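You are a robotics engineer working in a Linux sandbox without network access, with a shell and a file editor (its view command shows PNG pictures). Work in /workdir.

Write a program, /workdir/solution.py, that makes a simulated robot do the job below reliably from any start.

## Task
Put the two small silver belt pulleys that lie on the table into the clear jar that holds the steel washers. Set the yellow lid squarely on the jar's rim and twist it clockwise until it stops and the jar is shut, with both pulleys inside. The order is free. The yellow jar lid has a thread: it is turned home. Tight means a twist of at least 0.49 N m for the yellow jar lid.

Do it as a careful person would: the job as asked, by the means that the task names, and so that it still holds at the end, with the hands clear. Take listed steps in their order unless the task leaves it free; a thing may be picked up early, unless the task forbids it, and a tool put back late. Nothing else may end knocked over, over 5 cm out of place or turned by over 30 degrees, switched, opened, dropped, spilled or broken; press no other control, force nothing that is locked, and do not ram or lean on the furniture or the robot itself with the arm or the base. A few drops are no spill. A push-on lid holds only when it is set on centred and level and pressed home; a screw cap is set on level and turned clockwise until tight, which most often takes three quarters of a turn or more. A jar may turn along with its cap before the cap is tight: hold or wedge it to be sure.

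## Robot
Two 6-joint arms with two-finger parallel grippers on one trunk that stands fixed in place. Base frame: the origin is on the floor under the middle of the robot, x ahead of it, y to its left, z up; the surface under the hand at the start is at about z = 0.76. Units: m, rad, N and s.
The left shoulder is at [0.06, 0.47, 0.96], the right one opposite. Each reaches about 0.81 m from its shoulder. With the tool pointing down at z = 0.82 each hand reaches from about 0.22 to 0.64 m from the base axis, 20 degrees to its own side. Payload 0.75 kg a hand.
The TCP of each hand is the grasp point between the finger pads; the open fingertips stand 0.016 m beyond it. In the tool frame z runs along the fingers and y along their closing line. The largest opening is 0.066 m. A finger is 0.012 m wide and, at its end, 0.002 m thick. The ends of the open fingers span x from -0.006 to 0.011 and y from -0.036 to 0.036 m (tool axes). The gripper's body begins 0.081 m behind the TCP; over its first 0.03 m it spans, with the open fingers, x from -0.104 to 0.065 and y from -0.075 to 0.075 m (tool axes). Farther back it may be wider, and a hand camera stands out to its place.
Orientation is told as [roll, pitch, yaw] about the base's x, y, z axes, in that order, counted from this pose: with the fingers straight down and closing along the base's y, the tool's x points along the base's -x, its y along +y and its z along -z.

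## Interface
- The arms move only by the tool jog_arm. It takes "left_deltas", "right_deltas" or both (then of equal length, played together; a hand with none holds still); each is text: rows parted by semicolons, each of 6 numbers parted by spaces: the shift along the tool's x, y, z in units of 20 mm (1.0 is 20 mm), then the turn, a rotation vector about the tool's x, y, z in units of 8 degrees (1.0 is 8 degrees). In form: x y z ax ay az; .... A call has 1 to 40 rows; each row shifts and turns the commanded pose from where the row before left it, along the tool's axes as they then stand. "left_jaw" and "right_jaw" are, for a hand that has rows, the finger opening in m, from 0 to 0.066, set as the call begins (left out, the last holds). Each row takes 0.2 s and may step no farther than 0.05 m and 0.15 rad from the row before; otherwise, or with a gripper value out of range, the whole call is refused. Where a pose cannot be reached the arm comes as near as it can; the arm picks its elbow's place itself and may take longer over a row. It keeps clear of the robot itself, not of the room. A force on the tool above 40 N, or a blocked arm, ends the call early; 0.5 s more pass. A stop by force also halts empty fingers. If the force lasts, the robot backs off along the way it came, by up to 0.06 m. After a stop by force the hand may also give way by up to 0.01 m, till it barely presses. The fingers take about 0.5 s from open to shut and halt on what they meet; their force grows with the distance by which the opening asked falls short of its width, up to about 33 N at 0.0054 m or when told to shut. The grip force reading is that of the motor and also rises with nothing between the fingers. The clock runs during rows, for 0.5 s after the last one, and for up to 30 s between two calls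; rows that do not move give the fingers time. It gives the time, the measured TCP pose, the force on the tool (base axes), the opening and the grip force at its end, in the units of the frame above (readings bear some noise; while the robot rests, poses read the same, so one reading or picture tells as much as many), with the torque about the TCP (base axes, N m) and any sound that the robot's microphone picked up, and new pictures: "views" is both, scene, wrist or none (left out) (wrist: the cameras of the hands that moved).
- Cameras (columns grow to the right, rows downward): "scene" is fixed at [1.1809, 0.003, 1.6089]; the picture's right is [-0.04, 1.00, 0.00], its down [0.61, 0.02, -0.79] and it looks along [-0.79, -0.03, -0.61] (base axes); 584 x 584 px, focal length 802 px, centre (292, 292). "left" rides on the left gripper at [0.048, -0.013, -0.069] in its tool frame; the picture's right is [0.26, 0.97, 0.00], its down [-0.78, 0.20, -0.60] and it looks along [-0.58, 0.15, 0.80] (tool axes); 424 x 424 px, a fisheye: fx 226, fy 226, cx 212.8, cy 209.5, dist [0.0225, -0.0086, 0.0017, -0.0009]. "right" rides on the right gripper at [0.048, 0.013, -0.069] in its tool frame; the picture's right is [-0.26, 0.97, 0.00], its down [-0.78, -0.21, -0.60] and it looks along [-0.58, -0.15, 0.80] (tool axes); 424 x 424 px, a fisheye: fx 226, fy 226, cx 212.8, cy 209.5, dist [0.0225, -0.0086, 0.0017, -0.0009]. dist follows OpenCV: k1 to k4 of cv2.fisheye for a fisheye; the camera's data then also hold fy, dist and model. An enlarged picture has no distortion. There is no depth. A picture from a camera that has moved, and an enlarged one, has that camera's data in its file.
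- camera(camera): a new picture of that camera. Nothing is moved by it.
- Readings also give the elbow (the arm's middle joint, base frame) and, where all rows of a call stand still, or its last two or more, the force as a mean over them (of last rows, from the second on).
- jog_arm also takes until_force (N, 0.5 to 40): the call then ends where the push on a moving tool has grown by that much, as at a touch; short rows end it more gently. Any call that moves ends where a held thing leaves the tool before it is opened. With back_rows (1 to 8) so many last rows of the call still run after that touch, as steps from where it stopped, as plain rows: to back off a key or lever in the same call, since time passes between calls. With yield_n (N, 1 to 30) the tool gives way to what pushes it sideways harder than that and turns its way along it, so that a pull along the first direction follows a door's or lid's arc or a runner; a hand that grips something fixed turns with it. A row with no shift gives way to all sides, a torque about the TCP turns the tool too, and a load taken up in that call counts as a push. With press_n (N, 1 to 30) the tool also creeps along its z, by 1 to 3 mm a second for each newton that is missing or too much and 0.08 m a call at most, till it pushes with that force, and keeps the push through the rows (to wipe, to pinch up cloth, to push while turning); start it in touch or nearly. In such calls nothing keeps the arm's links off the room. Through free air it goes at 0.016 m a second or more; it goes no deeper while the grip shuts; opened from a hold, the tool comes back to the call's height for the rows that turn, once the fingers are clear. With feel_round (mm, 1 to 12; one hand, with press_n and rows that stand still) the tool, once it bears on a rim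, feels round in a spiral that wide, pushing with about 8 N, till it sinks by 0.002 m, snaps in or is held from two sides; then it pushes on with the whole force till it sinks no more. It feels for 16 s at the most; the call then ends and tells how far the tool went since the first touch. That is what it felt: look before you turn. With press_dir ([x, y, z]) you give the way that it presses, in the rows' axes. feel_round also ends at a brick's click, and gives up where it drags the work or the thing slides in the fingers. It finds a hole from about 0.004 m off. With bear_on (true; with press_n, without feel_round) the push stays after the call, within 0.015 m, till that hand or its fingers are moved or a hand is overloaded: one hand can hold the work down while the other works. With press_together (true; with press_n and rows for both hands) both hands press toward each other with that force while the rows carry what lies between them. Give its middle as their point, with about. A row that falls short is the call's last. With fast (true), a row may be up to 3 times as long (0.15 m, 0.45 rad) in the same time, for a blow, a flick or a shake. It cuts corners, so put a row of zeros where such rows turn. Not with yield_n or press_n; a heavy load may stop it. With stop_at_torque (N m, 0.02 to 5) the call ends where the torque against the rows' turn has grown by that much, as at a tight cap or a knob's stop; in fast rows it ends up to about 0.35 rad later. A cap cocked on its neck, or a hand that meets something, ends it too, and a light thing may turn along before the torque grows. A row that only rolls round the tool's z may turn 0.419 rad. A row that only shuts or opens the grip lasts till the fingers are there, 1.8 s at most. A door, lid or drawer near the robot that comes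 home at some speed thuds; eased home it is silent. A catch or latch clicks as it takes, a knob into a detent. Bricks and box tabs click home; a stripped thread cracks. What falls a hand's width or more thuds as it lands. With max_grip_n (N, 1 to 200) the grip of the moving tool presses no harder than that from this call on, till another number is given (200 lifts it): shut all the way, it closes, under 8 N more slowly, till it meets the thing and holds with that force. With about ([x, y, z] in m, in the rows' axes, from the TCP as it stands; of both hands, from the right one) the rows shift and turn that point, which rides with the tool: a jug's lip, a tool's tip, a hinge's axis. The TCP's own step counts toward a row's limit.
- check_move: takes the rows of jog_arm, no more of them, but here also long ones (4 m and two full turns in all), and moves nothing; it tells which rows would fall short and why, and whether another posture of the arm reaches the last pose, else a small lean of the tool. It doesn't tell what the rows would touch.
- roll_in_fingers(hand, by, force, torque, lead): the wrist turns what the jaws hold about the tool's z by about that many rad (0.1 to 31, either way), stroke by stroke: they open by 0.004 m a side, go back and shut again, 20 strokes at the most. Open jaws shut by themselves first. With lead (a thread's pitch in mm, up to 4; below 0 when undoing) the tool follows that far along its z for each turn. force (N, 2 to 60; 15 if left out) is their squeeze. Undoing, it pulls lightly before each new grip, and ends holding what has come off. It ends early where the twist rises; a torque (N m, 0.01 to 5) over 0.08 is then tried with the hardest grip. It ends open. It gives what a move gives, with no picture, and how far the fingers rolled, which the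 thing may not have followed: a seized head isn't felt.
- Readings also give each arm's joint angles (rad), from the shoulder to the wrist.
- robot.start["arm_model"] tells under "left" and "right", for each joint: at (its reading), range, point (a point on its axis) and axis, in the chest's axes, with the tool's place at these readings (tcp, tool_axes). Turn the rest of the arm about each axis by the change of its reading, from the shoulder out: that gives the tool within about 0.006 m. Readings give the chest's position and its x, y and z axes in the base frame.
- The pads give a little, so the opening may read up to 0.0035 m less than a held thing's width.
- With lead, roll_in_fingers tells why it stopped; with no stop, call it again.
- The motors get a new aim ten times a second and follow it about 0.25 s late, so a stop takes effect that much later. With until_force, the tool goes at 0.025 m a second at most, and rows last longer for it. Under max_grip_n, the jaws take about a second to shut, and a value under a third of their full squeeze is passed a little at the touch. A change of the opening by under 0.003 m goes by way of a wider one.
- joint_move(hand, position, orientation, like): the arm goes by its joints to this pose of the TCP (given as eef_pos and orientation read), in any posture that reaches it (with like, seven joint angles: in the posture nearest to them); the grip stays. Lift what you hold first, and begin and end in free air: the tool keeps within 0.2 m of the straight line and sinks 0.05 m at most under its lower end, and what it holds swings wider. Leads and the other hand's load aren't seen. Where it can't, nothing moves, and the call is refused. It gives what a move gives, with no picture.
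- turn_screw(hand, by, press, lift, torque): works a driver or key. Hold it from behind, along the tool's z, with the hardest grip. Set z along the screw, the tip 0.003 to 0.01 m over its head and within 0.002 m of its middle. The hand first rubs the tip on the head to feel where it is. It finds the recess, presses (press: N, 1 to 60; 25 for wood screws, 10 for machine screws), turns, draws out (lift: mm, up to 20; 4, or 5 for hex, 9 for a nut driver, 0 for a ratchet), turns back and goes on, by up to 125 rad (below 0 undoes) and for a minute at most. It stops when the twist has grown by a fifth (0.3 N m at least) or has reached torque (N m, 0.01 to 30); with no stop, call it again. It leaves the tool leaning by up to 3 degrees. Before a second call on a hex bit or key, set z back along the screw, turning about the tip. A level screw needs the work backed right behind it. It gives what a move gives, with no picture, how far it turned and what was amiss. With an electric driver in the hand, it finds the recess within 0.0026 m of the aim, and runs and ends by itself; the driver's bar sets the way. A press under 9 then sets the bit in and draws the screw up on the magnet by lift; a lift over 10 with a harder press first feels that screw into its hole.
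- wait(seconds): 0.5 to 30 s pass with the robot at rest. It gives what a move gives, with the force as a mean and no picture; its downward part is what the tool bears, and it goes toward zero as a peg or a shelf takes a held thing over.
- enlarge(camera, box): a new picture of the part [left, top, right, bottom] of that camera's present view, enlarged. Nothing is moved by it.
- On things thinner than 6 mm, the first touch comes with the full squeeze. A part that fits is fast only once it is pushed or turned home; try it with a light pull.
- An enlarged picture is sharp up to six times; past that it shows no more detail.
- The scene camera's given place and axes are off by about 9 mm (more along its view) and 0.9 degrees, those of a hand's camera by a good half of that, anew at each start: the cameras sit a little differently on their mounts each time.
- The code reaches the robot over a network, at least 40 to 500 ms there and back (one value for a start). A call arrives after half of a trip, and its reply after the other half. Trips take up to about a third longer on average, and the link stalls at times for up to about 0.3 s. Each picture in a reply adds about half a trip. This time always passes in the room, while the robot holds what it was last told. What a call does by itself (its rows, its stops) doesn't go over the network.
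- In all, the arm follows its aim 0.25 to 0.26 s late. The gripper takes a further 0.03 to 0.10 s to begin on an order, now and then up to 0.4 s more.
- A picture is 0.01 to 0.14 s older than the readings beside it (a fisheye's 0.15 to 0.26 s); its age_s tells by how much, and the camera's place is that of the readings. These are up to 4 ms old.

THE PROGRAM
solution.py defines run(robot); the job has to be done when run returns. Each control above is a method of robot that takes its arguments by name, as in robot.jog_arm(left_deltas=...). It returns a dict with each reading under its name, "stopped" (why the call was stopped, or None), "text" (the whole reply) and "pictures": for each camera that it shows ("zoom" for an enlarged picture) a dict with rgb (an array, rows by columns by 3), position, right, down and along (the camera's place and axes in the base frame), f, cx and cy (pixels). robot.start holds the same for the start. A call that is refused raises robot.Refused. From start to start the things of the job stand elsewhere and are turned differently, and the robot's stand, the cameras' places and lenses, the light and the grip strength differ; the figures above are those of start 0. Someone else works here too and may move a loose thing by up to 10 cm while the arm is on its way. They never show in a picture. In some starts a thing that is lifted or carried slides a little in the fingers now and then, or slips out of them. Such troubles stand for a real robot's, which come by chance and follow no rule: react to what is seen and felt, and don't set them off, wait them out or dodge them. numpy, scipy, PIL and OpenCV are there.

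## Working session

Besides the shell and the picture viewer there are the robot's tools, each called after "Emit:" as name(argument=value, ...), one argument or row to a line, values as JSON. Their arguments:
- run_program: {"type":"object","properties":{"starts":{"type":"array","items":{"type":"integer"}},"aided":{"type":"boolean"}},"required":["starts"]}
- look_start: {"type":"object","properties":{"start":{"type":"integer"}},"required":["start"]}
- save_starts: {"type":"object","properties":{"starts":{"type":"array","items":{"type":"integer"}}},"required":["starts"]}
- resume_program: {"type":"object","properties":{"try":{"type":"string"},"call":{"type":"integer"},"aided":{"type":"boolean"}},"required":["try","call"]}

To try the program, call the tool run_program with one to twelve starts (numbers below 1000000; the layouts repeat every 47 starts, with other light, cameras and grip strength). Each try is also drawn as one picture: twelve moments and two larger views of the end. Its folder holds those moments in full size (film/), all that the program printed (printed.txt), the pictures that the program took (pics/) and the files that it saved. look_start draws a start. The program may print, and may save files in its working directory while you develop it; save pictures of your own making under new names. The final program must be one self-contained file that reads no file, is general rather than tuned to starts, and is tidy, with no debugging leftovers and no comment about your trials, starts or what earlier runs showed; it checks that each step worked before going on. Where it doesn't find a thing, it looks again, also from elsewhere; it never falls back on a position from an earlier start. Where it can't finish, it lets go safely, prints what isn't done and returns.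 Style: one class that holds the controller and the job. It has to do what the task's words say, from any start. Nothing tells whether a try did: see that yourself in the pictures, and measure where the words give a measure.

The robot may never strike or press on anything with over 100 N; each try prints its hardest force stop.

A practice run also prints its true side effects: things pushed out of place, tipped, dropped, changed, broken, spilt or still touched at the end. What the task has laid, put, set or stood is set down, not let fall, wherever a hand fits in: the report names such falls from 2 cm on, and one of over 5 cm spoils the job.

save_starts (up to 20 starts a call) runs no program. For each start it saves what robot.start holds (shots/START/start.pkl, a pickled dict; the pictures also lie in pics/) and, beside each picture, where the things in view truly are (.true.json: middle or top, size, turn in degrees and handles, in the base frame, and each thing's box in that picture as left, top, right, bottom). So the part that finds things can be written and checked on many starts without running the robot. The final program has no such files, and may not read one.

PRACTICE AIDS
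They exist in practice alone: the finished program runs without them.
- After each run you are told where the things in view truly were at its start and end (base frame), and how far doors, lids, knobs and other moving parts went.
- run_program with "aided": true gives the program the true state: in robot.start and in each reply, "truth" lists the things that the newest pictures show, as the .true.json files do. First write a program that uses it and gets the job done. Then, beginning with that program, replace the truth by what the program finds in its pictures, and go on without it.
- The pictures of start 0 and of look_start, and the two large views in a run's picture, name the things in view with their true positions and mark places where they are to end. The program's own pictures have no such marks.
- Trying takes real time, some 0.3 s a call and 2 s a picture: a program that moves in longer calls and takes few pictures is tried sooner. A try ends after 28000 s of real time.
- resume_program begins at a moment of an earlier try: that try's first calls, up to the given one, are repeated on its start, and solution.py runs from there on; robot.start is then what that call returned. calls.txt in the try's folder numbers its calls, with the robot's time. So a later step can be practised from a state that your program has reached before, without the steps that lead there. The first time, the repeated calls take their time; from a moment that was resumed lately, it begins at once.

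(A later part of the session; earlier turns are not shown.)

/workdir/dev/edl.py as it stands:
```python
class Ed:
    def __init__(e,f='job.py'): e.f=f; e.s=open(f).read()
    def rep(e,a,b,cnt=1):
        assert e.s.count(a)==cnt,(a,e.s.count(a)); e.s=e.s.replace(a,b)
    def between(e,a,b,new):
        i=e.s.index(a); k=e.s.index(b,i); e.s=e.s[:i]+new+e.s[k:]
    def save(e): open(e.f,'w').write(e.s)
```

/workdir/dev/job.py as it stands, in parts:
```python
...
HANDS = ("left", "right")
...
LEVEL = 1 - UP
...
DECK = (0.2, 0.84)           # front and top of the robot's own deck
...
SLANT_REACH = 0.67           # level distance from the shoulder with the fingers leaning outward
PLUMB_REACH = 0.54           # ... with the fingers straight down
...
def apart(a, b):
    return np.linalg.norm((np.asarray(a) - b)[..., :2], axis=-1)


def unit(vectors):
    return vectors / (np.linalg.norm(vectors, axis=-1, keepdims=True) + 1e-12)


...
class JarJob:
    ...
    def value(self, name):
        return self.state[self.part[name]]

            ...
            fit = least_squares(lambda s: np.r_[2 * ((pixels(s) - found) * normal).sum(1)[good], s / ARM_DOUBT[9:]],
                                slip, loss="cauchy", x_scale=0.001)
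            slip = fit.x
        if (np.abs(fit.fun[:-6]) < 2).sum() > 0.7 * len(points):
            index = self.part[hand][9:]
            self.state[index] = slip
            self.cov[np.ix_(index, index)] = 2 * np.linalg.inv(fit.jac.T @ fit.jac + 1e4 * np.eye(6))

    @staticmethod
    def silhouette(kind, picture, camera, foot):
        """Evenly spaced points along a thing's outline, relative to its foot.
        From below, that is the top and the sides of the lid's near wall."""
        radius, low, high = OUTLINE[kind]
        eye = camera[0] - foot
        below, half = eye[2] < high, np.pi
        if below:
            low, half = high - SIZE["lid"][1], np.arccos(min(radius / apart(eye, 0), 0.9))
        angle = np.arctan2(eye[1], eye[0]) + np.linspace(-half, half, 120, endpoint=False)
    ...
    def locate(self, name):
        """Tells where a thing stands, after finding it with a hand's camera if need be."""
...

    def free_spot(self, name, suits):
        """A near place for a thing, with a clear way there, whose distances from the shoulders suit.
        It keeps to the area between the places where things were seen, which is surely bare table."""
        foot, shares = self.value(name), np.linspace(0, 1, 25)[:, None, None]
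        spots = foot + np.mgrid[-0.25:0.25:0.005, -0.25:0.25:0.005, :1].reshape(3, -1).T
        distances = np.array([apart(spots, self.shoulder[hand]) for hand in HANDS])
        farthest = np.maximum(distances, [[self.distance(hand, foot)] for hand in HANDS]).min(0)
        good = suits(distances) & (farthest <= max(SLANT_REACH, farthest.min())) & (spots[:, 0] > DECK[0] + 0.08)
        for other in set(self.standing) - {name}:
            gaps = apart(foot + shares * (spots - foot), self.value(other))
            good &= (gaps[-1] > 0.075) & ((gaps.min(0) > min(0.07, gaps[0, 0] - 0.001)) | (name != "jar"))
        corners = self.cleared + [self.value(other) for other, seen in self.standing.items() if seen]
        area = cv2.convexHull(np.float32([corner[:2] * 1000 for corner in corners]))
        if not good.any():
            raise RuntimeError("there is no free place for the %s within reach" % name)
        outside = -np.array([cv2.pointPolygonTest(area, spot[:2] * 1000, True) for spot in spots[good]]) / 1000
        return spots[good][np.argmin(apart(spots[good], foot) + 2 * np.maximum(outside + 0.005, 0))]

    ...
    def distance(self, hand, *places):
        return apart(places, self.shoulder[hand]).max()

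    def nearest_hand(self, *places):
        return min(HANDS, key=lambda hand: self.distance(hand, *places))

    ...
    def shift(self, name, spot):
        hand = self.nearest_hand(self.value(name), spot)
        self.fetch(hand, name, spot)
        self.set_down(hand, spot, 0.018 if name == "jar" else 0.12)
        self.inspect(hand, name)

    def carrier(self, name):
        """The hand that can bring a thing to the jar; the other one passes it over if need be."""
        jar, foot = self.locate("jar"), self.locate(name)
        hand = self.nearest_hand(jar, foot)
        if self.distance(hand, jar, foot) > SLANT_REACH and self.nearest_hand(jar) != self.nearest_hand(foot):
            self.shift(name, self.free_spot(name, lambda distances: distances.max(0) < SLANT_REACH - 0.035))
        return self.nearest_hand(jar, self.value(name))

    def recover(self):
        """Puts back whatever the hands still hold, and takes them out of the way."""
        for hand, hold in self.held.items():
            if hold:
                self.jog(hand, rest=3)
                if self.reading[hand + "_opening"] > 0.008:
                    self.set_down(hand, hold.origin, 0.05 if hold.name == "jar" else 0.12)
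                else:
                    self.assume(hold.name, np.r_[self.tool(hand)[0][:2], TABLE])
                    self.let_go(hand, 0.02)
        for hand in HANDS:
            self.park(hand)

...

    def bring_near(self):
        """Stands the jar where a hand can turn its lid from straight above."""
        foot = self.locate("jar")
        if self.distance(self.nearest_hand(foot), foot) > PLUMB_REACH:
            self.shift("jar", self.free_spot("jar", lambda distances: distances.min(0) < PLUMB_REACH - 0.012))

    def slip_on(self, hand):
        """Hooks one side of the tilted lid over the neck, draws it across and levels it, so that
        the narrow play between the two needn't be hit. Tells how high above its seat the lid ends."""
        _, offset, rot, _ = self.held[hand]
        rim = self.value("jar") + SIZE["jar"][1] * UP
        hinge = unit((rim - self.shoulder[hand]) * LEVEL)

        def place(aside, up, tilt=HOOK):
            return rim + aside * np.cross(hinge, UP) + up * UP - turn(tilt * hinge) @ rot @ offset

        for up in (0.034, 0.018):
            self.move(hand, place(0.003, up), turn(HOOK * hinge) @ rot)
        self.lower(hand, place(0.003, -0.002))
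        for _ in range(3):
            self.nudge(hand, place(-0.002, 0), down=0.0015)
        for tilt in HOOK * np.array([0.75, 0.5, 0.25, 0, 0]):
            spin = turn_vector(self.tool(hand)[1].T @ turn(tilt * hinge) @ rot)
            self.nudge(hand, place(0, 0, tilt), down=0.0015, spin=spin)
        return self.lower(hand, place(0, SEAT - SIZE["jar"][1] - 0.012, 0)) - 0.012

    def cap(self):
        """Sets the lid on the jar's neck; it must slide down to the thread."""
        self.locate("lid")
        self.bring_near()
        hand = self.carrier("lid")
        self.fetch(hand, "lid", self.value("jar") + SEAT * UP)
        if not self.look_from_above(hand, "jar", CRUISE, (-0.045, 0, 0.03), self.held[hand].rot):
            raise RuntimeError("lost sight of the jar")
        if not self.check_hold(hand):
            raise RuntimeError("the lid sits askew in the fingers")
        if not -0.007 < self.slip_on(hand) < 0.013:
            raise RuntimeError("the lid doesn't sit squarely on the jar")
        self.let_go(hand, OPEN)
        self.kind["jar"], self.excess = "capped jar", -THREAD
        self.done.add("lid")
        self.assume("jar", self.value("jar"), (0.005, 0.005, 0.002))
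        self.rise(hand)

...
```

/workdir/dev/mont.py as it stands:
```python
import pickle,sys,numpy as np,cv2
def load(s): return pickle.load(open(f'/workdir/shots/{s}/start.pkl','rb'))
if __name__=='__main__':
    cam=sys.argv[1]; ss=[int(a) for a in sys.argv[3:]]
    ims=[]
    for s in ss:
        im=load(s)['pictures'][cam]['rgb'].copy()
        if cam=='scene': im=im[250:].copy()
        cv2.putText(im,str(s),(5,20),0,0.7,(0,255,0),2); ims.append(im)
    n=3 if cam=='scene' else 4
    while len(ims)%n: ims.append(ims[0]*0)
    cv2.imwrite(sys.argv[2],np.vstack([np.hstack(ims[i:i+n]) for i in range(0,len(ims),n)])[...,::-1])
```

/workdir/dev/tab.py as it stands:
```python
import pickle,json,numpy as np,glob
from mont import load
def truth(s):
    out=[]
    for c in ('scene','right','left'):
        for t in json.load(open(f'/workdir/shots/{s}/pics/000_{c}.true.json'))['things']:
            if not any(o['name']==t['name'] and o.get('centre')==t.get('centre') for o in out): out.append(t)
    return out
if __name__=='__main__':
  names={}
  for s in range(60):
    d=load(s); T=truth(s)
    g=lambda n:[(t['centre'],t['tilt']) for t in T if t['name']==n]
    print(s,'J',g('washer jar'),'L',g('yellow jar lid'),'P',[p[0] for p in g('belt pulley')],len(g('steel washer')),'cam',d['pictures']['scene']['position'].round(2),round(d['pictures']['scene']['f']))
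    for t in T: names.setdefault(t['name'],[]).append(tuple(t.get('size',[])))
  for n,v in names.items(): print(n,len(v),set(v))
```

```bash
cd /workdir/dev && cat > ed6.py <<'EOF'
from edl import Ed
e=Ed()
e.between('    def free_spot(self','    @staticmethod\n    def other','''    def elbow_room(self, jar, foot):
        """How far a jar stands from the place where the hand's body is when it takes a thing at foot."""
        shoulder = self.shoulder[self.nearest_hand(jar, foot)]
        return apart(jar, foot + 0.06 * unit((shoulder - foot) * LEVEL))

    def free_spot(self, name, suits):
        """A near place for a thing, with a clear way there, whose distances from the shoulders suit.
        It keeps to the area between the places where things were seen, which is surely bare table."""
        foot, shares = self.value(name), np.linspace(0, 1, 25)[:, None, None]
        spots = foot + np.mgrid[-0.25:0.25:0.005, -0.25:0.25:0.005, :1].reshape(3, -1).T
        distances = np.array([apart(spots, self.shoulder[hand]) for hand in HANDS])
        farthest = np.maximum(distances, [[self.distance(hand, foot)] for hand in HANDS]).min(0)
        good = suits(distances) & (farthest <= max(SLANT_REACH, farthest.min())) & (spots[:, 0] > DECK[0] + 0.08)
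        others = {other: self.value(other) for other in self.standing if other != name}
        for place in others.values():
            gaps = apart(foot + shares * (spots - foot), place)
            good &= (gaps[-1] > 0.075) & ((gaps.min(0) > min(0.07, gaps[0, 0] - 0.001)) | (name != "jar"))
        area = cv2.convexHull(np.float32([place[:2] * 1000 for place in [foot, *others.values(), *self.cleared]]))

        def cost(spot):
            return apart(spot, foot) + 2 * max(0.005 - cv2.pointPolygonTest(area, spot[:2] * 1000, True) / 1000, 0)

        for spot in sorted(spots[good], key=cost):
            pairs = [(spot, place) for place in others.values()] if name == "jar" else [(self.value("jar"), spot)]
            if all(self.elbow_room(*pair) > 0.07 for pair in pairs):
                return spot
        raise RuntimeError("there is no free place for the %s within reach" % name)

''')
e.between('    def carrier(self','    def recover(self','''    def bring_jar_near(self):
        """Stands the jar out of the way, where a hand can turn its lid from straight above."""
        self.shift("jar", self.free_spot("jar", lambda distances: distances.min(0) < PLUMB_REACH - 0.012))

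    def carrier(self, name):
        """The hand that can bring a thing to the jar. If need be, the other hand passes the thing
        over first, or the jar makes room."""
        jar, foot = self.locate("jar"), self.locate(name)
        giver, taker = self.nearest_hand(foot), self.nearest_hand(jar)
        if giver != taker and min(self.distance(giver, jar), self.distance(taker, foot)) > SLANT_REACH:
            self.shift(name, self.free_spot(name, lambda distances: distances.max(0) < SLANT_REACH - 0.035))
        elif self.elbow_room(jar, foot) < 0.05:
            self.locate("lid")
            self.bring_jar_near()
        return self.nearest_hand(self.value("jar"), self.value(name))

''')
e.between('    def bring_near(self','    def slip_on(self','')
e.rep('''        self.bring_near()
''','''        jar = self.locate("jar")
        if self.distance(self.nearest_hand(jar), jar) > PLUMB_REACH:
            self.bring_jar_near()
''')
e.save()
EOF
python3 ed6.py; python3 fake.py 0 all | grep -E "cm|@|Trou|[345][05] " | sed 's/q6 [-0-9.]* //' ; (python3 fake.py 1,2,3,7 err > a.txt &  python3 fake.py 4,5,6,8 err > b.txt; wait); cat a.txt b.txt | cut -c1-230
```

```text
0 0 r:fir30 r:sec0 r:jar5 (6cm) r:lid5 r:jar0 r:jar5 (6cm) 
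0 1 l:fir0 r:sec35 r:lid5 r:jar0 
0 2 l:fir0 l:sec5 l:jar20 (8cm) l:lid35 l:jar0 l:jar20 (8cm) 
0 5 l:fir0 r:sec5 r:jar20 (9cm) r:lid5 r:jar0 r:jar20 (9cm) 
0 6 l:fir0 l:sec15 l:jar5 (3cm) r:lid10 l:jar0 
0 8 L[0.691 0.453] l:fir0 l:sec0 l:jar15 (8cm) l:lid25 l:jar0 l:jar20 (8cm) 
0 12 l:fir5 r:fir25 l:sec0 r:sec25 r:jar10 (4cm) r:lid5 r:jar0 r:jar10 (4cm) 
0 13 l:fir0 l:sec5 l:jar5 (2cm) r:lid20 l:jar0 
0 14 L[0.69  0.453] l:fir0 l:sec10 l:jar5 (3cm) l:lid40 l:jar0 
0 15 l:fir5 r:sec30 r:lid5 r:jar0 
0 16 l:fir30 l:sec0 r:lid20 l:jar0 
0 17 l:fir0 r:sec0 r:jar15 (6cm) r:lid5 r:jar0 r:jar15 (6cm) 
0 18 l:fir0 l:sec10 l:jar20 (9cm) r:lid25 l:jar0 l:jar20 (9cm) 
0 20 l:fir0 l:sec0 r:jar15 (5cm) r:lid0 r:jar0 r:jar15 (5cm) 
0 23 r:fir15 l:sec30 r:lid10 l:jar0 
0 27 l:fir20 r:fir30 l:sec20 r:sec30 r:jar25 (11cm) r:lid5 r:jar0 r:jar25 (11cm) 
0 30 r:fir30 l:sec5 r:lid0 r:jar0 
0 32 L[0.692 0.455] l:jar0 (4cm) l:fir20 l:sec0 l:lid25 l:jar0 l:jar0 (4cm) 
0 34 l:fir15 l:sec0 r:jar20 (9cm) r:lid5 r:jar0 r:jar20 (9cm) 
0 35 L[ 0.315 -0.831] r:fir10 r:sec0 r:lid0 r:jar0 
0 37 l:fir0 l:sec5 l:jar5 (4cm) r:lid30 l:jar0 l:jar5 (4cm) 
0 38 l:fir10 l:sec0 l:jar10 (4cm) r:lid20 l:jar0 l:jar10 (4cm) 
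0 39 l:fir0 l:sec0 r:jar5 (3cm) r:lid0 r:jar0 r:jar5 (3cm) 
0 40 r:fir25 r:sec5 r:jar10 (5cm) r:lid5 r:jar0 r:jar10 (5cm) 
0 42 l:fir30 l:sec0 r:lid25 l:jar0 
0 43 l:fir15 r:jar0 (3cm) r:sec25 r:lid0 r:jar0 r:jar0 (3cm) 
0 45 L[0.694 0.452] l:fir5 l:sec10 l:lid25 l:jar0 
0 46 l:fir0 l:sec0 l:jar30 (12cm) r:lid25 l:lid40 l:jar0 l:jar30 (12cm) 
3 14 L[0.69  0.453] moved fir [0.496 0.458] l:fir0 l:sec0 l:jar5 (5cm) l:lid25 GAP@fetch GAP@look_from_above l:jar0 q6 -1.4 l:jar5 (5cm) 
3 15 moved sec [0.469 0.022] r:fir30 r:sec40 GAP@fetch GAP@look_from_above r:lid5 r:jar0 q6 1.8 
7 30 moved sec [ 0.45  -0.008] l:fir5 r:sec20 GAP@fetch GAP@look_from_above r:lid0 r:jar0 q6 1.8 
```

```bash
cd /workdir/dev && cat > ed7.py <<'EOF'
from edl import Ed
e=Ed()
e.rep('''        shoulder = self.shoulder[self.nearest_hand(jar, foot)]
        return apart(jar, foot + 0.06 * unit((shoulder - foot) * LEVEL))
''','''        inward = (self.shoulder[self.nearest_hand(jar, foot)] - foot) * LEVEL
        slant = 0.5 * max(np.linalg.norm(inward) - PLUMB_REACH, 0)
        return apart(foot + np.outer([0.06, 0.06 + slant], unit(inward)), jar).min()
''')
e.save()
EOF
python3 ed7.py; (python3 fake.py 0,3 err > a.txt &  python3 fake.py 7,9 err > b.txt; wait); cat a.txt b.txt | cut -c1-230; cat job.py wrap.py > ../solution.py
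```

```text
(no output)
```

Emit:
run_program(
  starts=[2,8,12,14,24,27,31,32,35,46],
  aided=true,
)

```text
start 2: the program ran to its end; ended at 390 s after 274 calls; force stops 0; side effects: none; picture: runs/022_start2/film.png
truly, at the start (base frame, m): belt pulley middle [0.341, 0.1, 0.768], turned -154.0 degrees; washer jar middle [0.466, 0.022, 0.808], turned 50.0 degrees; belt pulley middle [0.399, 0.12, 0.768], turned 87.0 degrees; yellow jar lid middle [0.41, -0.07, 0.775], turned -90.0 degrees; steel washer middle [0.467, 0.023, 0.774], turned 110.0 degrees; steel washer middle [0.466, 0.022, 0.771], turned 90.0 degrees; steel washer middle [0.467, 0.023, 0.768], turned 70.0 degrees; steel washer middle [0.466, 0.022, 0.765], turned 50.0 degrees; eraser middle [0.55, -0.22, 0.766], turned -110.0 degrees; yellow sticky flag middle [0.624, -0.018, 0.76], turned 138.0 degrees; small screwdriver middle [0.663, -0.094, 0.767], turned -53.0 degrees
truly, at the end (base frame, m): belt pulley middle [0.458, 0.039, 0.79], turned -144.0 degrees; washer jar middle [0.463, 0.027, 0.808], turned 53.0 degrees; belt pulley middle [0.464, 0.025, 0.783], turned 79.0 degrees; sponge middle [0.57, -0.52, 0.776]; flux remover bottle middle [0.58, -0.68, 0.872], turned 110.0 degrees; marker pen middle [0.56, -0.35, 0.769], turned -78.0 degrees; yellow sticky flag middle [0.585, 0.248, 0.777], turned 85.0 degrees
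truly, parts that move: cardboard box lid turns from 0 (shut) to 150 (open) degrees: -0 at the start, -0 to -0 on the way, -0 at the end; control box power switch turns from -9 (shut) to 9 (open) degrees: 9 at the start, 9 to 9 on the way, 9 at the end
Done: both pulleys are in the jar and its lid is tight.

start 8: the program ran to its end; ended at 585 s after 394 calls; force stops 0; side effects: none; picture: runs/022_start8/film.png
truly, at the start (base frame, m): belt pulley middle [0.471, 0.725, 0.768], turned 25.0 degrees; washer jar middle [0.657, 0.515, 0.808], turned -49.0 degrees; belt pulley middle [0.397, 0.692, 0.768], turned -86.0 degrees
truly, at the end (base frame, m): washer jar middle [0.549, 0.491, 0.808], turned -53.0 degrees; belt pulley middle [0.558, 0.482, 0.784], turned -102.0 degrees; yellow jar lid middle [0.549, 0.491, 0.845], turned 70.0 degrees; steel washer middle [0.549, 0.485, 0.774], turned 5.0 degrees; steel washer middle [0.549, 0.486, 0.771], turned -18.0 degrees; steel washer middle [0.55, 0.486, 0.765], turned -57.0 degrees
truly, parts that move: cardboard box lid turns from 0 (shut) to 150 (open) degrees: -0 at the start, -0 to -0 on the way, -0 at the end; control box power switch turns from -9 (shut) to 9 (open) degrees: 9 at the start, 9 to 9 on the way, 9 at the end
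Trouble: lost sight of the first pulley
Trouble: lost sight of the jar
Trouble: lost sight of the jar
Trouble: stopped in row 9 (left hand): the held thing left the tool; the commanded pose is now the measured one
Trouble: lost sight of the jar
Trouble: stopped in row 5 (left hand): the held thing left the tool; the commanded pose is now the measured one
Not done: the lid isn't tight; the jar isn't seen standing in its place

start 12: the program ran to its end; ended at 574 s after 474 calls; force stops 0; side effects: none; picture: runs/022_start12/film.png
truly, at the start (base frame, m): belt pulley middle [0.541, 0.188, 0.768], turned 104.0 degrees; washer jar middle [0.475, -0.084, 0.808], turned 110.0 degrees; belt pulley middle [0.358, 0.172, 0.768], turned -15.0 degrees; yellow jar lid middle [0.46, -0.17, 0.775], turned -90.0 degrees; steel washer middle [0.475, -0.083, 0.774], turned 170.0 degrees; steel washer middle [0.475, -0.083, 0.768], turned 130.0 degrees; yellow sticky flag middle [0.635, 0.148, 0.777], turned 85.0 degrees; eraser middle [0.6, -0.32, 0.766], turned -110.0 degrees; yellow sticky flag middle [0.699, 0.131, 0.779], turned 178.0 degrees
truly, at the end (base frame, m): belt pulley middle [0.447, -0.104, 0.784], turned -9.0 degrees; washer jar middle [0.432, -0.101, 0.808], turned 94.0 degrees; belt pulley middle [0.427, -0.097, 0.783], turned -86.0 degrees; marker pen middle [0.61, -0.45, 0.769], turned -78.0 degrees; eraser middle [0.6, -0.32, 0.766], turned -110.0 degrees; yellow jar lid middle [0.432, -0.101, 0.845], turned 10.0 degrees; sponge middle [0.62, -0.62, 0.776]
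truly, parts that move: cardboard box lid turns from 0 (shut) to 150 (open) degrees: -0 at the start, -0 to -0 on the way, -0 at the end
Trouble: lost sight of the jar
Trouble: lost sight of the jar
Trouble: lost sight of the jar
Trouble: lost sight of the jar
Trouble: lost sight of the jar
Not done: the lid isn't tight; the jar isn't seen standing in its place

start 14: the program ran to its end; ended at 385 s after 280 calls; force stops 0; side effects: none; picture: runs/022_start14/film.png
truly, at the start (base frame, m): belt pulley middle [0.455, 0.709, 0.768], turned -102.0 degrees; washer jar middle [0.608, 0.4, 0.808], turned 110.0 degrees; belt pulley middle [0.566, 0.453, 0.768], turned 44.0 degrees; steel washer middle [0.608, 0.401, 0.774], turned 170.0 degrees
truly, at the end (base frame, m): belt pulley middle [0.611, 0.401, 0.783], turned -146.0 degrees; washer jar middle [0.612, 0.4, 0.808], turned 108.0 degrees; belt pulley middle [0.599, 0.405, 0.793], turned 56.0 degrees; yellow jar lid middle [0.612, 0.4, 0.845], turned 54.0 degrees; steel washer middle [0.613, 0.4, 0.774], turned 168.0 degrees; steel washer middle [0.613, 0.4, 0.771], turned 148.0 degrees; steel washer middle [0.612, 0.401, 0.768], turned 128.0 degrees; steel washer middle [0.612, 0.4, 0.765], turned 108.0 degrees
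truly, parts that move: cardboard box lid turns from 0 (shut) to 150 (open) degrees: -0 at the start, -0 to -0 on the way, -0 at the end; control box power switch turns from -9 (shut) to 9 (open) degrees: 9 at the start, 9 to 9 on the way, 9 at the end
Done: both pulleys are in the jar and its lid is tight.

start 24: the program ran to its end; ended at 459 s after 381 calls; force stops 0; side effects: none; picture: runs/022_start24/film.png
truly, at the start (base frame, m): belt pulley middle [0.368, 0.451, 0.768], turned 89.0 degrees; washer jar middle [0.296, 0.191, 0.808], turned 85.0 degrees; belt pulley middle [0.413, 0.426, 0.768], turned 136.0 degrees; flux remover bottle trigger middle [0.59, -0.509, 0.94], turned to -0.0 degrees (shut 0.0, open 20.0); flux remover bottle middle [0.58, -0.48, 0.872], turned 110.0 degrees; sponge middle [0.57, -0.32, 0.776]; circuit board middle [0.69, -0.4, 0.767], turned -94.0 degrees; yellow sticky flag middle [0.585, 0.448, 0.777], turned 85.0 degrees; circuit board middle [0.69, -0.29, 0.767], turned -84.0 degrees; marker pen middle [0.56, -0.15, 0.769], turned -78.0 degrees
truly, at the end (base frame, m): belt pulley middle [0.297, 0.191, 0.784], turned 41.0 degrees; washer jar middle [0.3, 0.187, 0.808], turned 68.0 degrees; belt pulley middle [0.291, 0.198, 0.796], turned 79.0 degrees; flux remover bottle trigger middle [0.59, -0.509, 0.94], turned to -0.0 degrees (shut 0.0, open 20.0); flux remover bottle middle [0.58, -0.48, 0.872], turned 110.0 degrees; yellow jar lid middle [0.3, 0.187, 0.845], turned 6.0 degrees; yellow sticky flag middle [0.585, 0.448, 0.777], turned 85.0 degrees; steel washer middle [0.299, 0.189, 0.774], turned 128.0 degrees; sponge middle [0.57, -0.32, 0.776]; yellow sticky flag middle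 [0.649, 0.431, 0.779], turned 178.0 degrees
truly, parts that move: flux remover bottle trigger turns from 0 (shut) to 20 (open) degrees: -0 at the start, -0 to -0 on the way, -0 at the end; cardboard box lid turns from 0 (shut) to 150 (open) degrees: -0 at the start, -0 to -0 on the way, -0 at the end; control box power switch turns from -9 (shut) to 9 (open) degrees: 9 at the start, 9 to 9 on the way, 9 at the end
Trouble: lost sight of the jar
Trouble: lost sight of the jar
Trouble: lost sight of the jar
Trouble: lost sight of the jar
Trouble: lost sight of the jar
Not done: the lid isn't tight; the jar isn't seen standing in its place

start 27: the program ran to its end; ended at 469 s after 430 calls; force stops 0; side effects: none; picture: runs/022_start27/film.png
truly, at the start (base frame, m): belt pulley middle [0.472, 0.195, 0.768], turned 28.0 degrees; washer jar middle [0.52, -0.037, 0.808], turned 113.0 degrees; belt pulley middle [0.468, 0.113, 0.768], turned 65.0 degrees; yellow jar lid middle [0.51, -0.17, 0.775], turned -90.0 degrees; steel washer middle [0.52, -0.036, 0.774], turned 173.0 degrees; steel washer middle [0.52, -0.037, 0.771], turned 153.0 degrees; steel washer middle [0.52, -0.036, 0.768], turned 133.0 degrees; steel washer middle [0.52, -0.037, 0.765], turned 113.0 degrees
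truly, at the end (base frame, m): belt pulley middle [0.455, -0.111, 0.784], turned 2.0 degrees; washer jar middle [0.455, -0.115, 0.808], turned 111.0 degrees; belt pulley middle [0.452, -0.129, 0.784], turned 83.0 degrees; yellow jar lid middle [0.455, -0.115, 0.845], turned 10.0 degrees; marker pen middle [0.66, -0.45, 0.769], turned -78.0 degrees
truly, parts that move: cardboard box lid turns from 0 (shut) to 150 (open) degrees: -0 at the start, -0 to -0 on the way, -0 at the end
Trouble: lost sight of the jar
Trouble: lost sight of the jar
Trouble: lost sight of the jar
Trouble: lost sight of the jar
Trouble: lost sight of the jar
Trouble: lost sight of the jar
Not done: the jar isn't seen standing in its place

start 31: the program ran to its end; ended at 413 s after 312 calls; force stops 0; side effects: none; picture: runs/022_start31/film.png
truly, at the start (base frame, m): belt pulley middle [0.457, -0.008, 0.768], turned 166.0 degrees; washer jar middle [0.425, 0.137, 0.808], turned -156.0 degrees; belt pulley middle [0.265, 0.008, 0.768], turned -97.0 degrees; yellow jar lid middle [0.41, -0.12, 0.775], turned -90.0 degrees; steel washer middle [0.424, 0.137, 0.774], turned -96.0 degrees; steel washer middle [0.425, 0.137, 0.771], turned -116.0 degrees; steel washer middle [0.424, 0.137, 0.768], turned -136.0 degrees; steel washer middle [0.425, 0.137, 0.765], turned -156.0 degrees; eraser middle [0.55, -0.27, 0.766], turned -110.0 degrees; yellow sticky flag middle [0.624, -0.068, 0.76], turned 138.0 degrees; yellow sticky flag middle [0.585, 0.198, 0.777], turned 85.0 degrees; small screwdriver middle [0.663, -0.144, 0.767], turned -53.0 degrees
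truly, at the end (base frame, m): belt pulley middle [0.41, 0.134, 0.784], turned -35.0 degrees; washer jar middle [0.423, 0.138, 0.808], turned -160.0 degrees; belt pulley middle [0.434, 0.145, 0.784], turned -59.0 degrees; marker pen middle [0.56, -0.4, 0.769], turned -78.0 degrees; sponge middle [0.57, -0.57, 0.776]; yellow jar lid middle [0.423, 0.138, 0.845], turned 9.0 degrees; white block middle [0.685, 0.406, 0.883]; flux remover bottle middle [0.58, -0.73, 0.872], turned 110.0 degrees; eraser middle [0.55, -0.27, 0.766], turned -110.0 degrees; cardboard box lid middle [0.711, 0.405, 0.874], turned to -0.0 degrees (shut 0.0, open 150.0); steel washer middle [0.422, 0.137, 0.774], turned -100.0 degrees; steel washer middle [0.423, 0.137, 0.771], turned -120.0 degrees
truly, parts that move: cardboard box lid turns from 0 (shut) to 150 (open) degrees: -0 at the start, -0 to -0 on the way, -0 at the end; control box power switch turns from -9 (shut) to 9 (open) degrees: 9 at the start, 9 to 9 on the way, 9 at the end
Trouble: the left hand has no proper grip on the pulley
Done: both pulleys are in the jar and its lid is tight.

start 32: the program ran to its end; ended at 281 s after 283 calls; force stops 0; side effects: none; picture: runs/022_start32/film.png
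truly, at the start (base frame, m): belt pulley middle [0.578, 0.682, 0.768], turned 48.0 degrees; washer jar middle [0.542, 0.633, 0.808], turned -120.0 degrees; belt pulley middle [0.32, 0.596, 0.768], turned 67.0 degrees
truly, at the end (base frame, m): washer jar middle [0.541, 0.634, 0.808], turned -120.0 degrees; belt pulley middle [0.554, 0.634, 0.784], turned 106.0 degrees; yellow jar lid middle [0.541, 0.634, 0.845], turned 54.0 degrees; steel washer middle [0.541, 0.633, 0.774], turned -59.0 degrees
truly, parts that move: cardboard box lid turns from 0 (shut) to 150 (open) degrees: -0 at the start, -0 to -0 on the way, -0 at the end; control box power switch turns from -9 (shut) to 9 (open) degrees: 9 at the start, 9 to 9 on the way, 9 at the end; clear button slides from 0 (shut) to 2 (open) mm: -0 at the start, -0 to -0 on the way, -0 at the end
Done: both pulleys are in the jar and its lid is tight.

start 35: the program ran to its end; ended at 209 s after 186 calls; force stops 0; side effects: jar tipped; washer tipped; washer tipped; washer tipped; washer tipped; spilled 41 ml or g; picture: runs/022_start35/film.png
truly, at the start (base frame, m): belt pulley middle [0.536, -0.7, 0.768], turned 85.0 degrees; washer jar middle [0.473, -0.75, 0.808], turned -44.0 degrees; belt pulley middle [0.501, -0.506, 0.768], turned 163.0 degrees
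truly, at the end (base frame, m): belt pulley middle [0.433, -0.719, 0.768], turned 1.0 degrees; washer jar middle [0.361, -0.748, 0.788], turned -53.0 degrees; belt pulley middle [0.413, -0.686, 0.768], turned 62.0 degrees; steel washer middle [0.356, -0.747, 0.789], turned -14.0 degrees; steel washer middle [0.362, -0.753, 0.793], turned -155.0 degrees; steel washer middle [0.34, -0.757, 0.788], turned -57.0 degrees; steel washer middle [0.331, -0.766, 0.783], turned -62.0 degrees
truly, parts that move: cardboard box lid turns from 0 (shut) to 150 (open) degrees: -0 at the start, -0 to -0 on the way, -0 at the end; control box power switch turns from -9 (shut) to 9 (open) degrees: 9 at the start, 9 to 9 on the way, 9 at the end
Trouble: lost sight of the lid
Trouble: the fingers can't get down round the lid
Trouble: the fingers can't get down round the lid
Trouble: the fingers can't get down round the lid
Trouble: lost sight of the jar
Not done: the lid isn't on the jar; the lid isn't screwed down; the lid isn't tight; the jar isn't seen standing in its place

start 46: the program ran to its end; ended at 477 s after 445 calls; force stops 0; side effects: none; picture: runs/022_start46/film.png
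truly, at the start (base frame, m): belt pulley middle [0.426, 0.159, 0.768], turned -79.0 degrees; washer jar middle [0.483, -0.008, 0.808], turned -42.0 degrees; belt pulley middle [0.408, 0.205, 0.768], turned -72.0 degrees; steel washer middle [0.484, -0.009, 0.774], turned 18.0 degrees; steel washer middle [0.483, -0.008, 0.771], turned -2.0 degrees; steel washer middle [0.484, -0.009, 0.768], turned -22.0 degrees; steel washer middle [0.483, -0.008, 0.765], turned -42.0 degrees; yellow jar lid middle [0.56, -0.12, 0.775], turned -90.0 degrees
truly, at the end (base frame, m): belt pulley middle [0.452, 0.106, 0.783], turned -116.0 degrees; washer jar middle [0.449, 0.106, 0.808], turned -60.0 degrees; belt pulley middle [0.433, 0.105, 0.784], turned -88.0 degrees; yellow jar lid middle [0.449, 0.106, 0.845], turned 11.0 degrees
Trouble: lost sight of the jar
Trouble: lost sight of the jar
Trouble: lost sight of the jar
Trouble: lost sight of the jar
Trouble: lost sight of the jar
Not done: the lid isn't tight; the jar isn't seen standing in its place
```

```bash
cd /workdir/runs; for s in 8 12 24 27 31 35 46; do echo "== $s"; grep -B4 "!!" 022_start$s/trace.txt | grep -vE "!! (stow|cap|tighten|fetch|shift|put_back|thread)|pulley fish|^--|errors|> survey" | cut -c1-150 | head -24; done
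```

```text
== 8
 34  43.5 !! take RuntimeError('lost sight of the first pulley')
226 309.9    mv l err [ 1.  -0.4 -8.1] [0.5816 0.5457 0.8969] z[-0.9 -0.2] F[1.7, -0.1, -10.1] T[-0.03, -0.38, -0.02] o0.0521
227 315.0    mv l err [ 2.3 -0.1 -4.4] [0.4323 0.1199 0.9019] z[0.3 0.2] F[-14.3, 15.6, -2.9] T[-0.34, -0.21, -0.03] o0.0521
      TRUTH pulley [0.432, 0.133, 0.838] y-48 t90 | pulley [0.442, 0.119, 0.838] y-139 t91 | jar [0.433, 0.131, 0.862] y-98 t1 | lid [0.433, 0.13, 0.8
228 315.0 > hold_jar right
230 319.5 !! hold_jar RuntimeError('lost sight of the jar')
232 324.6    mv r err [-0.3  2.9  1.1] [ 0.304  -0.084   0.8916] z[30.3 48.6] F[4.3, 9.0, -12.5] T[-0.35, 0.23, -0.05] o0.0661
233 326.6    mv r err [-0.1  0.6  1.5] [ 0.3039 -0.0834  0.9465] z[30.4 48.6] F[3.5, 8.7, -12.9] T[0.31, -0.22, -0.09] o0.0661
269 383.2    mv l err [-0.2 -1.9 -6.8] [0.5817 0.5432 0.8982] z[-0.3  0.2] F[3.7, 1.3, -9.5] T[0.14, -0.36, -0.04] o0.0510
270 388.0    mv l err [ 0.9  0.7 -1.5] [0.4309 0.1207 0.9055] z[-0.1  0.2] F[-13.5, 12.6, -1.5] T[0.11, 0.08, 0.02] o0.0510
      TRUTH pulley [0.432, 0.131, 0.838] y-93 t89 | pulley [0.43, 0.115, 0.838] y178 t90 | jar [0.432, 0.13, 0.862] y-141 t1 | lid [0.432, 0.13, 0.899
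271 388.0 > hold_jar right
273 392.5 !! hold_jar RuntimeError('lost sight of the jar')
275 397.5    mv r err [0.9 2.5 1.9] [ 0.3036 -0.0832  0.8948] z[30.5 48.5] F[3.9, 9.6, -12.5] T[-0.32, 0.28, -0.04] o0.0661
276 399.5    mv r err [0.4 1.2 2.1] [ 0.304  -0.082   0.9471] z[30.5 48.5] F[4.4, 9.2, -12.8] T[0.32, -0.23, -0.08] o0.0661
310 452.1 > offer left
311 454.9    mv l err [-1.2  0.2 -5. ] [0.5817 0.5463 0.9   ] z[-0.2 -0.6] F[1.2, 1.3, -11.1] T[-0.07, -0.38, -0.03] o0.0510
   ## 312 ['stopped in row 9 (left hand): the held thing left the tool; the commanded pose is now the measured one']
312 457.6    mv l err [ 94.4 273.2  -4.6] [0.5244 0.3932 0.9029] z[-0.2 -0.2] F[-16.3, 3.5, -1.8] T[-0.17, -0.32, -0.04] o0.0000
312 457.6 !! offer RuntimeError('stopped in row 9 (left hand): the held thing left the tool; the commanded pose is now the measured one')
345 503.3    mv l err [-0.2 -0.  -5.9] [0.5562 0.4805 0.8991] z[-0.6  0.5] F[1.2, 0.2, -10.9] T[-0.01, -0.39, -0.02] o0.0513
346 507.7    mv l err [ 1.  -0.1 -1. ] [0.431  0.1199 0.9059] z[-0.2 -0.1] F[-15.4, 15.6, -3.6] T[-0.15, -0.35, -0.03] o0.0513
      TRUTH pulley [0.426, 0.134, 0.838] y-96 t90 | pulley [0.424, 0.118, 0.838] y175 t89 | jar [0.433, 0.128, 0.861] y-139 t1 | lid [0.433, 0.128, 0.
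347 507.7 > hold_jar right
== 12
      TRUTH pulley [0.444, -0.126, 0.832] y-14 t89 | pulley [0.425, -0.12, 0.83] y-87 t42 | jar [0.429, -0.123, 0.855] y91 t1 | lid [0.429, -0.122, 0.
281 320.8 > hold_jar left
284 324.6    see l jar zoom  False [ 0.4296 -0.119   0.8098] rel [0. 0. 0.]
284 324.6    see l jar zoom MOVED False [ 0.4296 -0.119   0.8098] rel [0. 0. 0.]
284 324.6 !! hold_jar RuntimeError('lost sight of the jar')
286 329.3    mv l err [ 1.3 -0.3  2.8] [0.3018 0.0853 0.89  ] z[ 30.5 -48.5] F[7.3, -7.8, -12.4] T[0.37, 0.32, -0.12] o0.0657
287 331.1    mv l err [ 0.2 -0.3  3.7] [0.302  0.0849 0.9487] z[ 30.5 -48.5] F[4.6, -10.7, -12.4] T[-0.36, -0.25, 0.03] o0.0657
      TRUTH pulley [0.437, -0.133, 0.831] y-55 t90 | pulley [0.428, -0.114, 0.829] y-130 t42 | jar [0.428, -0.12, 0.854] y48 t0 | lid [0.428, -0.12, 0
324 375.1 > hold_jar left
327 379.0    see l jar zoom  False [ 0.4293 -0.118   0.8093] rel [0. 0. 0.]
327 379.0    see l jar zoom MOVED False [ 0.4293 -0.118   0.8093] rel [0. 0. 0.]
327 379.0 !! hold_jar RuntimeError('lost sight of the jar')
329 383.5    mv l err [ 1.4 -1.5  0.1] [0.3022 0.0855 0.8883] z[ 30.5 -48.5] F[4.1, -10.0, -12.1] T[0.41, 0.28, 0.12] o0.0657
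330 385.2    mv l err [ 0.4 -0.9  1.5] [0.3026 0.0845 0.9465] z[ 30.5 -48.5] F[4.5, -10.1, -13.6] T[-0.32, -0.26, 0.04] o0.0657
      TRUTH pulley [0.436, -0.135, 0.83] y-57 t89 | pulley [0.428, -0.116, 0.829] y-130 t43 | jar [0.428, -0.122, 0.854] y48 t1 | lid [0.429, -0.122, 
368 431.6 > hold_jar left
371 435.5    see l jar zoom  False [ 0.4299 -0.12    0.81  ] rel [0. 0. 0.]
371 435.5    see l jar zoom MOVED False [ 0.4299 -0.12    0.81  ] rel [0. 0. 0.]
371 435.5 !! hold_jar RuntimeError('lost sight of the jar')
373 440.0    mv l err [ 1.6 -1.2  0.5] [0.3022 0.0832 0.8889] z[ 30.3 -48.6] F[5.8, -8.7, -13.0] T[0.39, 0.27, 0.01] o0.0657
374 441.7    mv l err [-0.5  0.4  1.4] [0.3017 0.0836 0.9464] z[ 30.4 -48.6] F[6.1, -9.9, -13.5] T[-0.34, -0.25, -0.01] o0.0657
      TRUTH pulley [0.436, -0.132, 0.83] y-56 t90 | pulley [0.427, -0.114, 0.829] y-130 t43 | jar [0.428, -0.12, 0.854] y48 t1 | lid [0.428, -0.12, 0.
411 487.1 > hold_jar left
414 491.0    see l jar zoom  False [ 0.4295 -0.1182  0.8103] rel [0. 0. 0.]
== 24
      TRUTH pulley [0.435, 0.125, 0.834] y70 t1 | pulley [0.433, 0.127, 0.85] y106 t1 | jar [0.435, 0.125, 0.858] y97 t1 | lid [0.435, 0.126, 0.895] y
178 194.6 > hold_jar right
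181 198.5    see r jar zoom  False [0.4214 0.1264 0.8128] rel [0. 0. 0.]
181 198.5    see r jar zoom MOVED False [0.4214 0.1264 0.8128] rel [0. 0. 0.]
181 198.5 !! hold_jar RuntimeError('lost sight of the jar')
183 203.0    mv r err [1.6 1.9 1.2] [ 0.3026 -0.0813  0.8906] z[30.6 48.4] F[5.9, 8.7, -13.2] T[-0.35, 0.18, 0.09] o0.0659
184 204.7    mv r err [-0.1  0.6  0.5] [ 0.3025 -0.0807  0.9455] z[30.7 48.4] F[7.2, 7.6, -14.7] T[0.29, -0.21, 0.08] o0.0659
      TRUTH pulley [0.435, 0.125, 0.835] y28 t1 | pulley [0.435, 0.126, 0.851] y63 t1 | jar [0.435, 0.124, 0.859] y55 t1 | lid [0.436, 0.124, 0.896] y
223 252.3 > hold_jar right
226 256.2    see r jar zoom  False [0.4234 0.124  0.8143] rel [0. 0. 0.]
226 256.2    see r jar zoom MOVED False [0.4234 0.124  0.8143] rel [0. 0. 0.]
226 256.2 !! hold_jar RuntimeError('lost sight of the jar')
228 260.6    mv r err [0.6 2.1 0.4] [ 0.3019 -0.0833  0.8927] z[30.5 48.5] F[6.4, 7.3, -13.5] T[-0.39, 0.17, 0.05] o0.0659
229 262.4    mv r err [0.5 0.7 1.5] [ 0.3024 -0.0826  0.9465] z[30.6 48.4] F[7.7, 9.1, -14.0] T[0.25, -0.22, 0.14] o0.0659
      TRUTH pulley [0.434, 0.124, 0.834] y29 t1 | pulley [0.434, 0.125, 0.85] y64 t1 | jar [0.435, 0.123, 0.858] y55 t1 | lid [0.435, 0.122, 0.895] y-
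268 309.5 > hold_jar right
271 313.4    see r jar zoom  False [0.4226 0.1229 0.8126] rel [0. 0. 0.]
271 313.4    see r jar zoom MOVED False [0.4226 0.1229 0.8126] rel [0. 0. 0.]
271 313.4 !! hold_jar RuntimeError('lost sight of the jar')
273 317.9    mv r err [0.7 1.6 1.3] [ 0.3018 -0.0846  0.8917] z[30.8 48.3] F[6.2, 6.9, -13.2] T[-0.35, 0.18, 0.09] o0.0659
274 319.6    mv r err [0.9 1.1 0.6] [ 0.3027 -0.0835  0.9456] z[30.8 48.3] F[6.0, 8.8, -13.4] T[0.31, -0.23, 0.07] o0.0659
      TRUTH pulley [0.435, 0.125, 0.834] y29 t1 | pulley [0.435, 0.127, 0.85] y64 t1 | jar [0.436, 0.125, 0.858] y55 t1 | lid [0.436, 0.124, 0.894] y-
314 368.2 > hold_jar right
317 372.1    see r jar zoom  False [0.4229 0.1237 0.8125] rel [0. 0. 0.]
== 27
      TRUTH pulley [0.426, -0.117, 0.83] y-21 t76 | pulley [0.416, -0.132, 0.831] y60 t90 | jar [0.425, -0.12, 0.854] y87 t1 | lid [0.425, -0.119, 0.8
281 306.5 > hold_jar left
284 310.2    see l jar zoom  False [ 0.4251 -0.1207  0.8113] rel [0. 0. 0.]
284 310.2    see l jar zoom MOVED False [ 0.4251 -0.1207  0.8113] rel [0. 0. 0.]
284 310.2 !! hold_jar RuntimeError('lost sight of the jar')
286 314.5    mv l err [ 1.2 -0.4  1.3] [0.3007 0.0843 0.8899] z[ 30.7 -48.4] F[5.3, -7.1, -12.9] T[0.4, 0.33, -0.08] o0.0658
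287 316.1    mv l err [0.3 1.  2.1] [0.301  0.0852 0.9471] z[ 30.7 -48.4] F[5.4, -7.8, -13.9] T[-0.35, -0.25, -0.06] o0.0658
372 410.6    mv r err [-0.5 -0.5 -1.8] [ 0.4561 -0.1201  0.9032] z[17.6 16.3] F[14.7, 12.5, -2.7] T[-0.21, 0.4, 0.0] o0.0659
373 411.7    mv r err [-1.5  0.  -3. ] [ 0.4551 -0.1196  0.8874] z[17.5 16.6] F[1.2, 2.2, 5.7] T[-0.34, 0.29, 0.04] o0.0659
375 411.7    see r jar zoom  False [ 0.4587 -0.1173  0.7597] rel [0. 0. 0.]
375 411.7    see r jar zoom MOVED False [ 0.4587 -0.1173  0.7597] rel [0. 0. 0.]
375 411.7 !! take RuntimeError('lost sight of the jar')
385 424.0    mv r err [-0.4  0.1 -0.3] [ 0.4558 -0.1199  0.9047] z[17.6 16.3] F[14.7, 14.1, -2.8] T[-0.41, 0.28, 0.05] o0.0659
386 425.1    mv r err [-1.5 -0.7 -0.7] [ 0.4546 -0.1207  0.8898] z[17.7 16.4] F[2.6, 1.5, 6.8] T[-0.22, 0.39, -0.03] o0.0659
388 425.1    see r jar zoom  False [ 0.4586 -0.1173  0.7598] rel [0. 0. 0.]
388 425.1    see r jar zoom MOVED False [ 0.4586 -0.1173  0.7598] rel [0. 0. 0.]
388 425.1 !! take RuntimeError('lost sight of the jar')
398 437.4    mv r err [-1.  -0.8 -0.3] [ 0.4546 -0.1213  0.9047] z[17.5 16.2] F[14.2, 13.1, -2.8] T[-0.3, 0.31, 0.05] o0.0659
399 438.4    mv r err [ 0.1 -0.4 -0.5] [ 0.4557 -0.1208  0.8901] z[17.3 16.5] F[1.3, 2.4, 7.0] T[-0.36, 0.29, 0.08] o0.0659
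401 438.4    see r jar zoom  False [ 0.4582 -0.1178  0.7599] rel [0. 0. 0.]
401 438.4    see r jar zoom MOVED False [ 0.4582 -0.1178  0.7599] rel [0. 0. 0.]
401 438.4 !! take RuntimeError('lost sight of the jar')
411 450.8    mv r err [-1.6 -0.6 -1.5] [ 0.4535 -0.1215  0.9035] z[17.6 16.4] F[13.5, 13.8, -2.8] T[-0.32, 0.29, 0.01] o0.0659
412 451.9    mv r err [-1.4 -1.4 -2.4] [ 0.4537 -0.1224  0.8882] z[17.5 16.6] F[3.2, 1.9, 6.7] T[-0.26, 0.37, 0.02] o0.0659
== 31
 35  46.0    nd l [-0.7  2.   2.6] lag -5.4 [ 0.4554 -0.0013  0.7835] z[22.7 -7.4] F[-1.4, 2.8, 4.5] T[0.31, 0.27, 0.12] o0.0398 -0.01
 36  47.1    nd l [-1.2 -0.4  1.2] lag -4.6 [ 0.4548 -0.0037  0.7821] z[22.6 -8.1] F[-1.5, 3.2, 4.9] T[0.4, 0.13, 0.14] o0.0398 0.02
 37  48.1    nd l [-1.1 -0.1 -0.8] lag -5.6 [ 0.4549 -0.0034  0.7801] z[22.6 -8. ] F[0.1, 0.4, 4.6] T[0.34, 0.27, 0.19] o0.0398 0.0
      = lower -0.0008193235232862861
 38  50.2 !! take RuntimeError('the left hand has no proper grip on the pulley')
== 35
 96 100.8    see r jar fish  False [ 0.3218 -0.8571  0.7604] rel [0. 0. 0.]
 96 100.8    see r jar fish MOVED False [ 0.3218 -0.8571  0.7604] rel [0. 0. 0.]
 96 100.8    see r jar fish  False [ 0.3218 -0.8771  0.7604] rel [0. 0. 0.]
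 96 100.8    see r jar fish MOVED False [ 0.3218 -0.8771  0.7604] rel [0. 0. 0.]
112 118.2    nd r [-0.4 -1.6 31.3] lag 9.2 [ 0.2991 -0.842   0.8162] z[ 0.4 -0.2] F[-1.3, -3.2, 16.9] T[0.82, 0.23, 0.09] o0.0650 -0.05
113 119.0    nd r [-0.9 -2.  29.2] lag 11.1 [ 0.2986 -0.8424  0.8141] z[0.7 0.2] F[-5.4, 0.7, 17.7] T[0.73, 0.13, 0.18] o0.0649 0.01
114 119.9    nd r  lag 4.0 [ 0.2986 -0.841   0.8136] z[0.7 0.7] F[-5.7, 1.5, 10.4] T[-0.19, -0.26, 0.11] o0.0651 -0.01
      = lower 0.029170069078371386
114 119.9 !! take RuntimeError("the fingers can't get down round the lid")
128 137.0    nd r [-0.2 -2.8 22.9] lag 4.3 [ 0.2992 -0.843   0.8078] z[ 0.9 -0.2] F[-5.5, 3.4, 10.7] T[0.04, -0.19, 0.08] o0.0650 -0.02
129 137.9    nd r [ 0.  -3.5 22.3] lag 7.8 [ 0.2994 -0.8437  0.8072] z[ 1.1 -0.4] F[1.4, -10.1, 15.7] T[0.96, 0.09, 0.09] o0.0647 0.01
130 138.9    nd r  lag -0.6 [ 0.2976 -0.841   0.807 ] z[0.6 0.4] F[0.4, -1.6, -0.6] T[-0.37, -0.15, 0.14] o0.0650 0.01
      = lower 0.022320277743901995
130 138.9 !! take RuntimeError("the fingers can't get down round the lid")
144 156.1    nd r [ 1.  -1.8 22. ] lag 3.6 [ 0.3005 -0.842   0.8069] z[ 0.3 -0.6] F[2.5, -5.9, 11.0] T[0.6, 0.15, 0.06] o0.0651 -0.03
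145 157.0    nd r [ 0.2 -2.  19.7] lag 5.4 [ 0.2997 -0.8422  0.8046] z[ 0.2 -0.5] F[-2.3, -1.5, 11.9] T[0.49, -0.18, -0.03] o0.0650 -0.02
146 157.8    nd r  lag -0.7 [ 0.2985 -0.8408  0.8046] z[-0.1 -0.1] F[-1.0, -1.8, 1.3] T[-0.26, -0.28, -0.02] o0.0651 -0.03
      = lower 0.019697426449634237
146 157.8 !! take RuntimeError("the fingers can't get down round the lid")
       [ 0.2998 -0.8398  0.7833] z[0.2 0.3] F[1.7, -5.8, 8.6] T[0.5, 0.11, -0.02] o0.0508
      TRUTH pulley [0.433, -0.719, 0.768] y1 t90 | pulley [0.413, -0.686, 0.768] y62 t90 | jar [0.361, -0.748, 0.788] y-53 t91 | lid [0.311, -0.833, 0
170 186.1    mv r err [ 0.4  0.5 -1.6] [ 0.3002 -0.8393  0.9034] z[0.2 0.3] F[-0.7, 0.8, -9.1] T[-0.35, -0.33, -0.07] o0.0508
171 188.8    mv r err [-0.6 -0.2 -3. ] [ 0.4978 -0.7832  0.902 ] z[-0.1  0.1] F[-21.3, 14.3, -3.2] T[-0.23, -0.34, -0.01] o0.0508
== 46
251 253.8    see r jar zoom  True [0.4361 0.1283 0.8115] rel [6.7 8.  5.9]
252 256.1    mv r err [ 0.1 -0.6 -2.7] [0.399  0.0684 0.8447] z[30.6 48.4] F[-10.3, -12.6, 9.0] T[0.34, -0.23, -0.11] o0.0663
254 256.1    see r jar zoom  False [0.432  0.1284 0.8163] rel [0. 0. 0.]
254 256.1    see r jar zoom MOVED False [0.432  0.1284 0.8163] rel [0. 0. 0.]
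254 256.1 !! hold_jar RuntimeError('lost sight of the jar')
256 260.1    mv r err [ 1.9 -0.8  2. ] [ 0.3321 -0.0423  0.8619] z[30.5 48.5] F[5.9, 9.2, -15.7] T[-0.02, 0.06, -0.01] o0.0663
257 262.1    mv r err [ 2.1 -1.2  2.4] [ 0.3342 -0.0435  0.9474] z[30.6 48.5] F[7.8, 9.4, -12.4] T[0.34, -0.26, 0.1] o0.0663
      TRUTH pulley [0.431, 0.119, 0.832] y-140 t62 | pulley [0.413, 0.125, 0.833] y-108 t90 | jar [0.427, 0.12, 0.857] y-81 t1 | lid [0.427, 0.12, 0.8
295 302.1 > hold_jar right
298 305.7    see r jar zoom  False [0.4283 0.1216 0.8076] rel [0. 0. 0.]
298 305.7    see r jar zoom MOVED False [0.4283 0.1216 0.8076] rel [0. 0. 0.]
298 305.7 !! hold_jar RuntimeError('lost sight of the jar')
300 309.6    mv r err [1.3 1.1 2.7] [ 0.3012 -0.0849  0.8934] z[30.3 48.6] F[5.4, 8.6, -13.1] T[-0.42, 0.28, -0.03] o0.0663
301 311.2    mv r err [0.2 0.2 1.7] [ 0.3014 -0.0847  0.9467] z[30.3 48.6] F[4.3, 9.5, -13.1] T[0.36, -0.23, -0.06] o0.0663
      TRUTH pulley [0.431, 0.118, 0.831] y-139 t63 | pulley [0.413, 0.124, 0.832] y-108 t90 | jar [0.427, 0.119, 0.856] y-81 t1 | lid [0.427, 0.119, 0
338 350.5 > hold_jar right
341 354.1    see r jar zoom  False [0.4281 0.1225 0.8056] rel [0. 0. 0.]
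341 354.1    see r jar zoom MOVED False [0.4281 0.1225 0.8056] rel [0. 0. 0.]
341 354.1 !! hold_jar RuntimeError('lost sight of the jar')
343 357.9    mv r err [3.  1.1 4. ] [ 0.3029 -0.0845  0.8935] z[30.4 48.5] F[4.7, 9.5, -13.5] T[-0.41, 0.25, -0.08] o0.0663
344 359.5    mv r err [ 2.5 -0.9  3.1] [ 0.3054 -0.0854  0.9481] z[30.4 48.6] F[7.3, 7.8, -12.8] T[0.34, -0.27, 0.11] o0.0663
      TRUTH pulley [0.432, 0.117, 0.83] y-139 t63 | pulley [0.414, 0.124, 0.832] y-109 t91 | jar [0.428, 0.119, 0.855] y-81 t1 | lid [0.427, 0.118, 0.
381 399.2 > hold_jar right
384 402.8    see r jar zoom  False [0.429  0.1213 0.8059] rel [0. 0. 0.]
```

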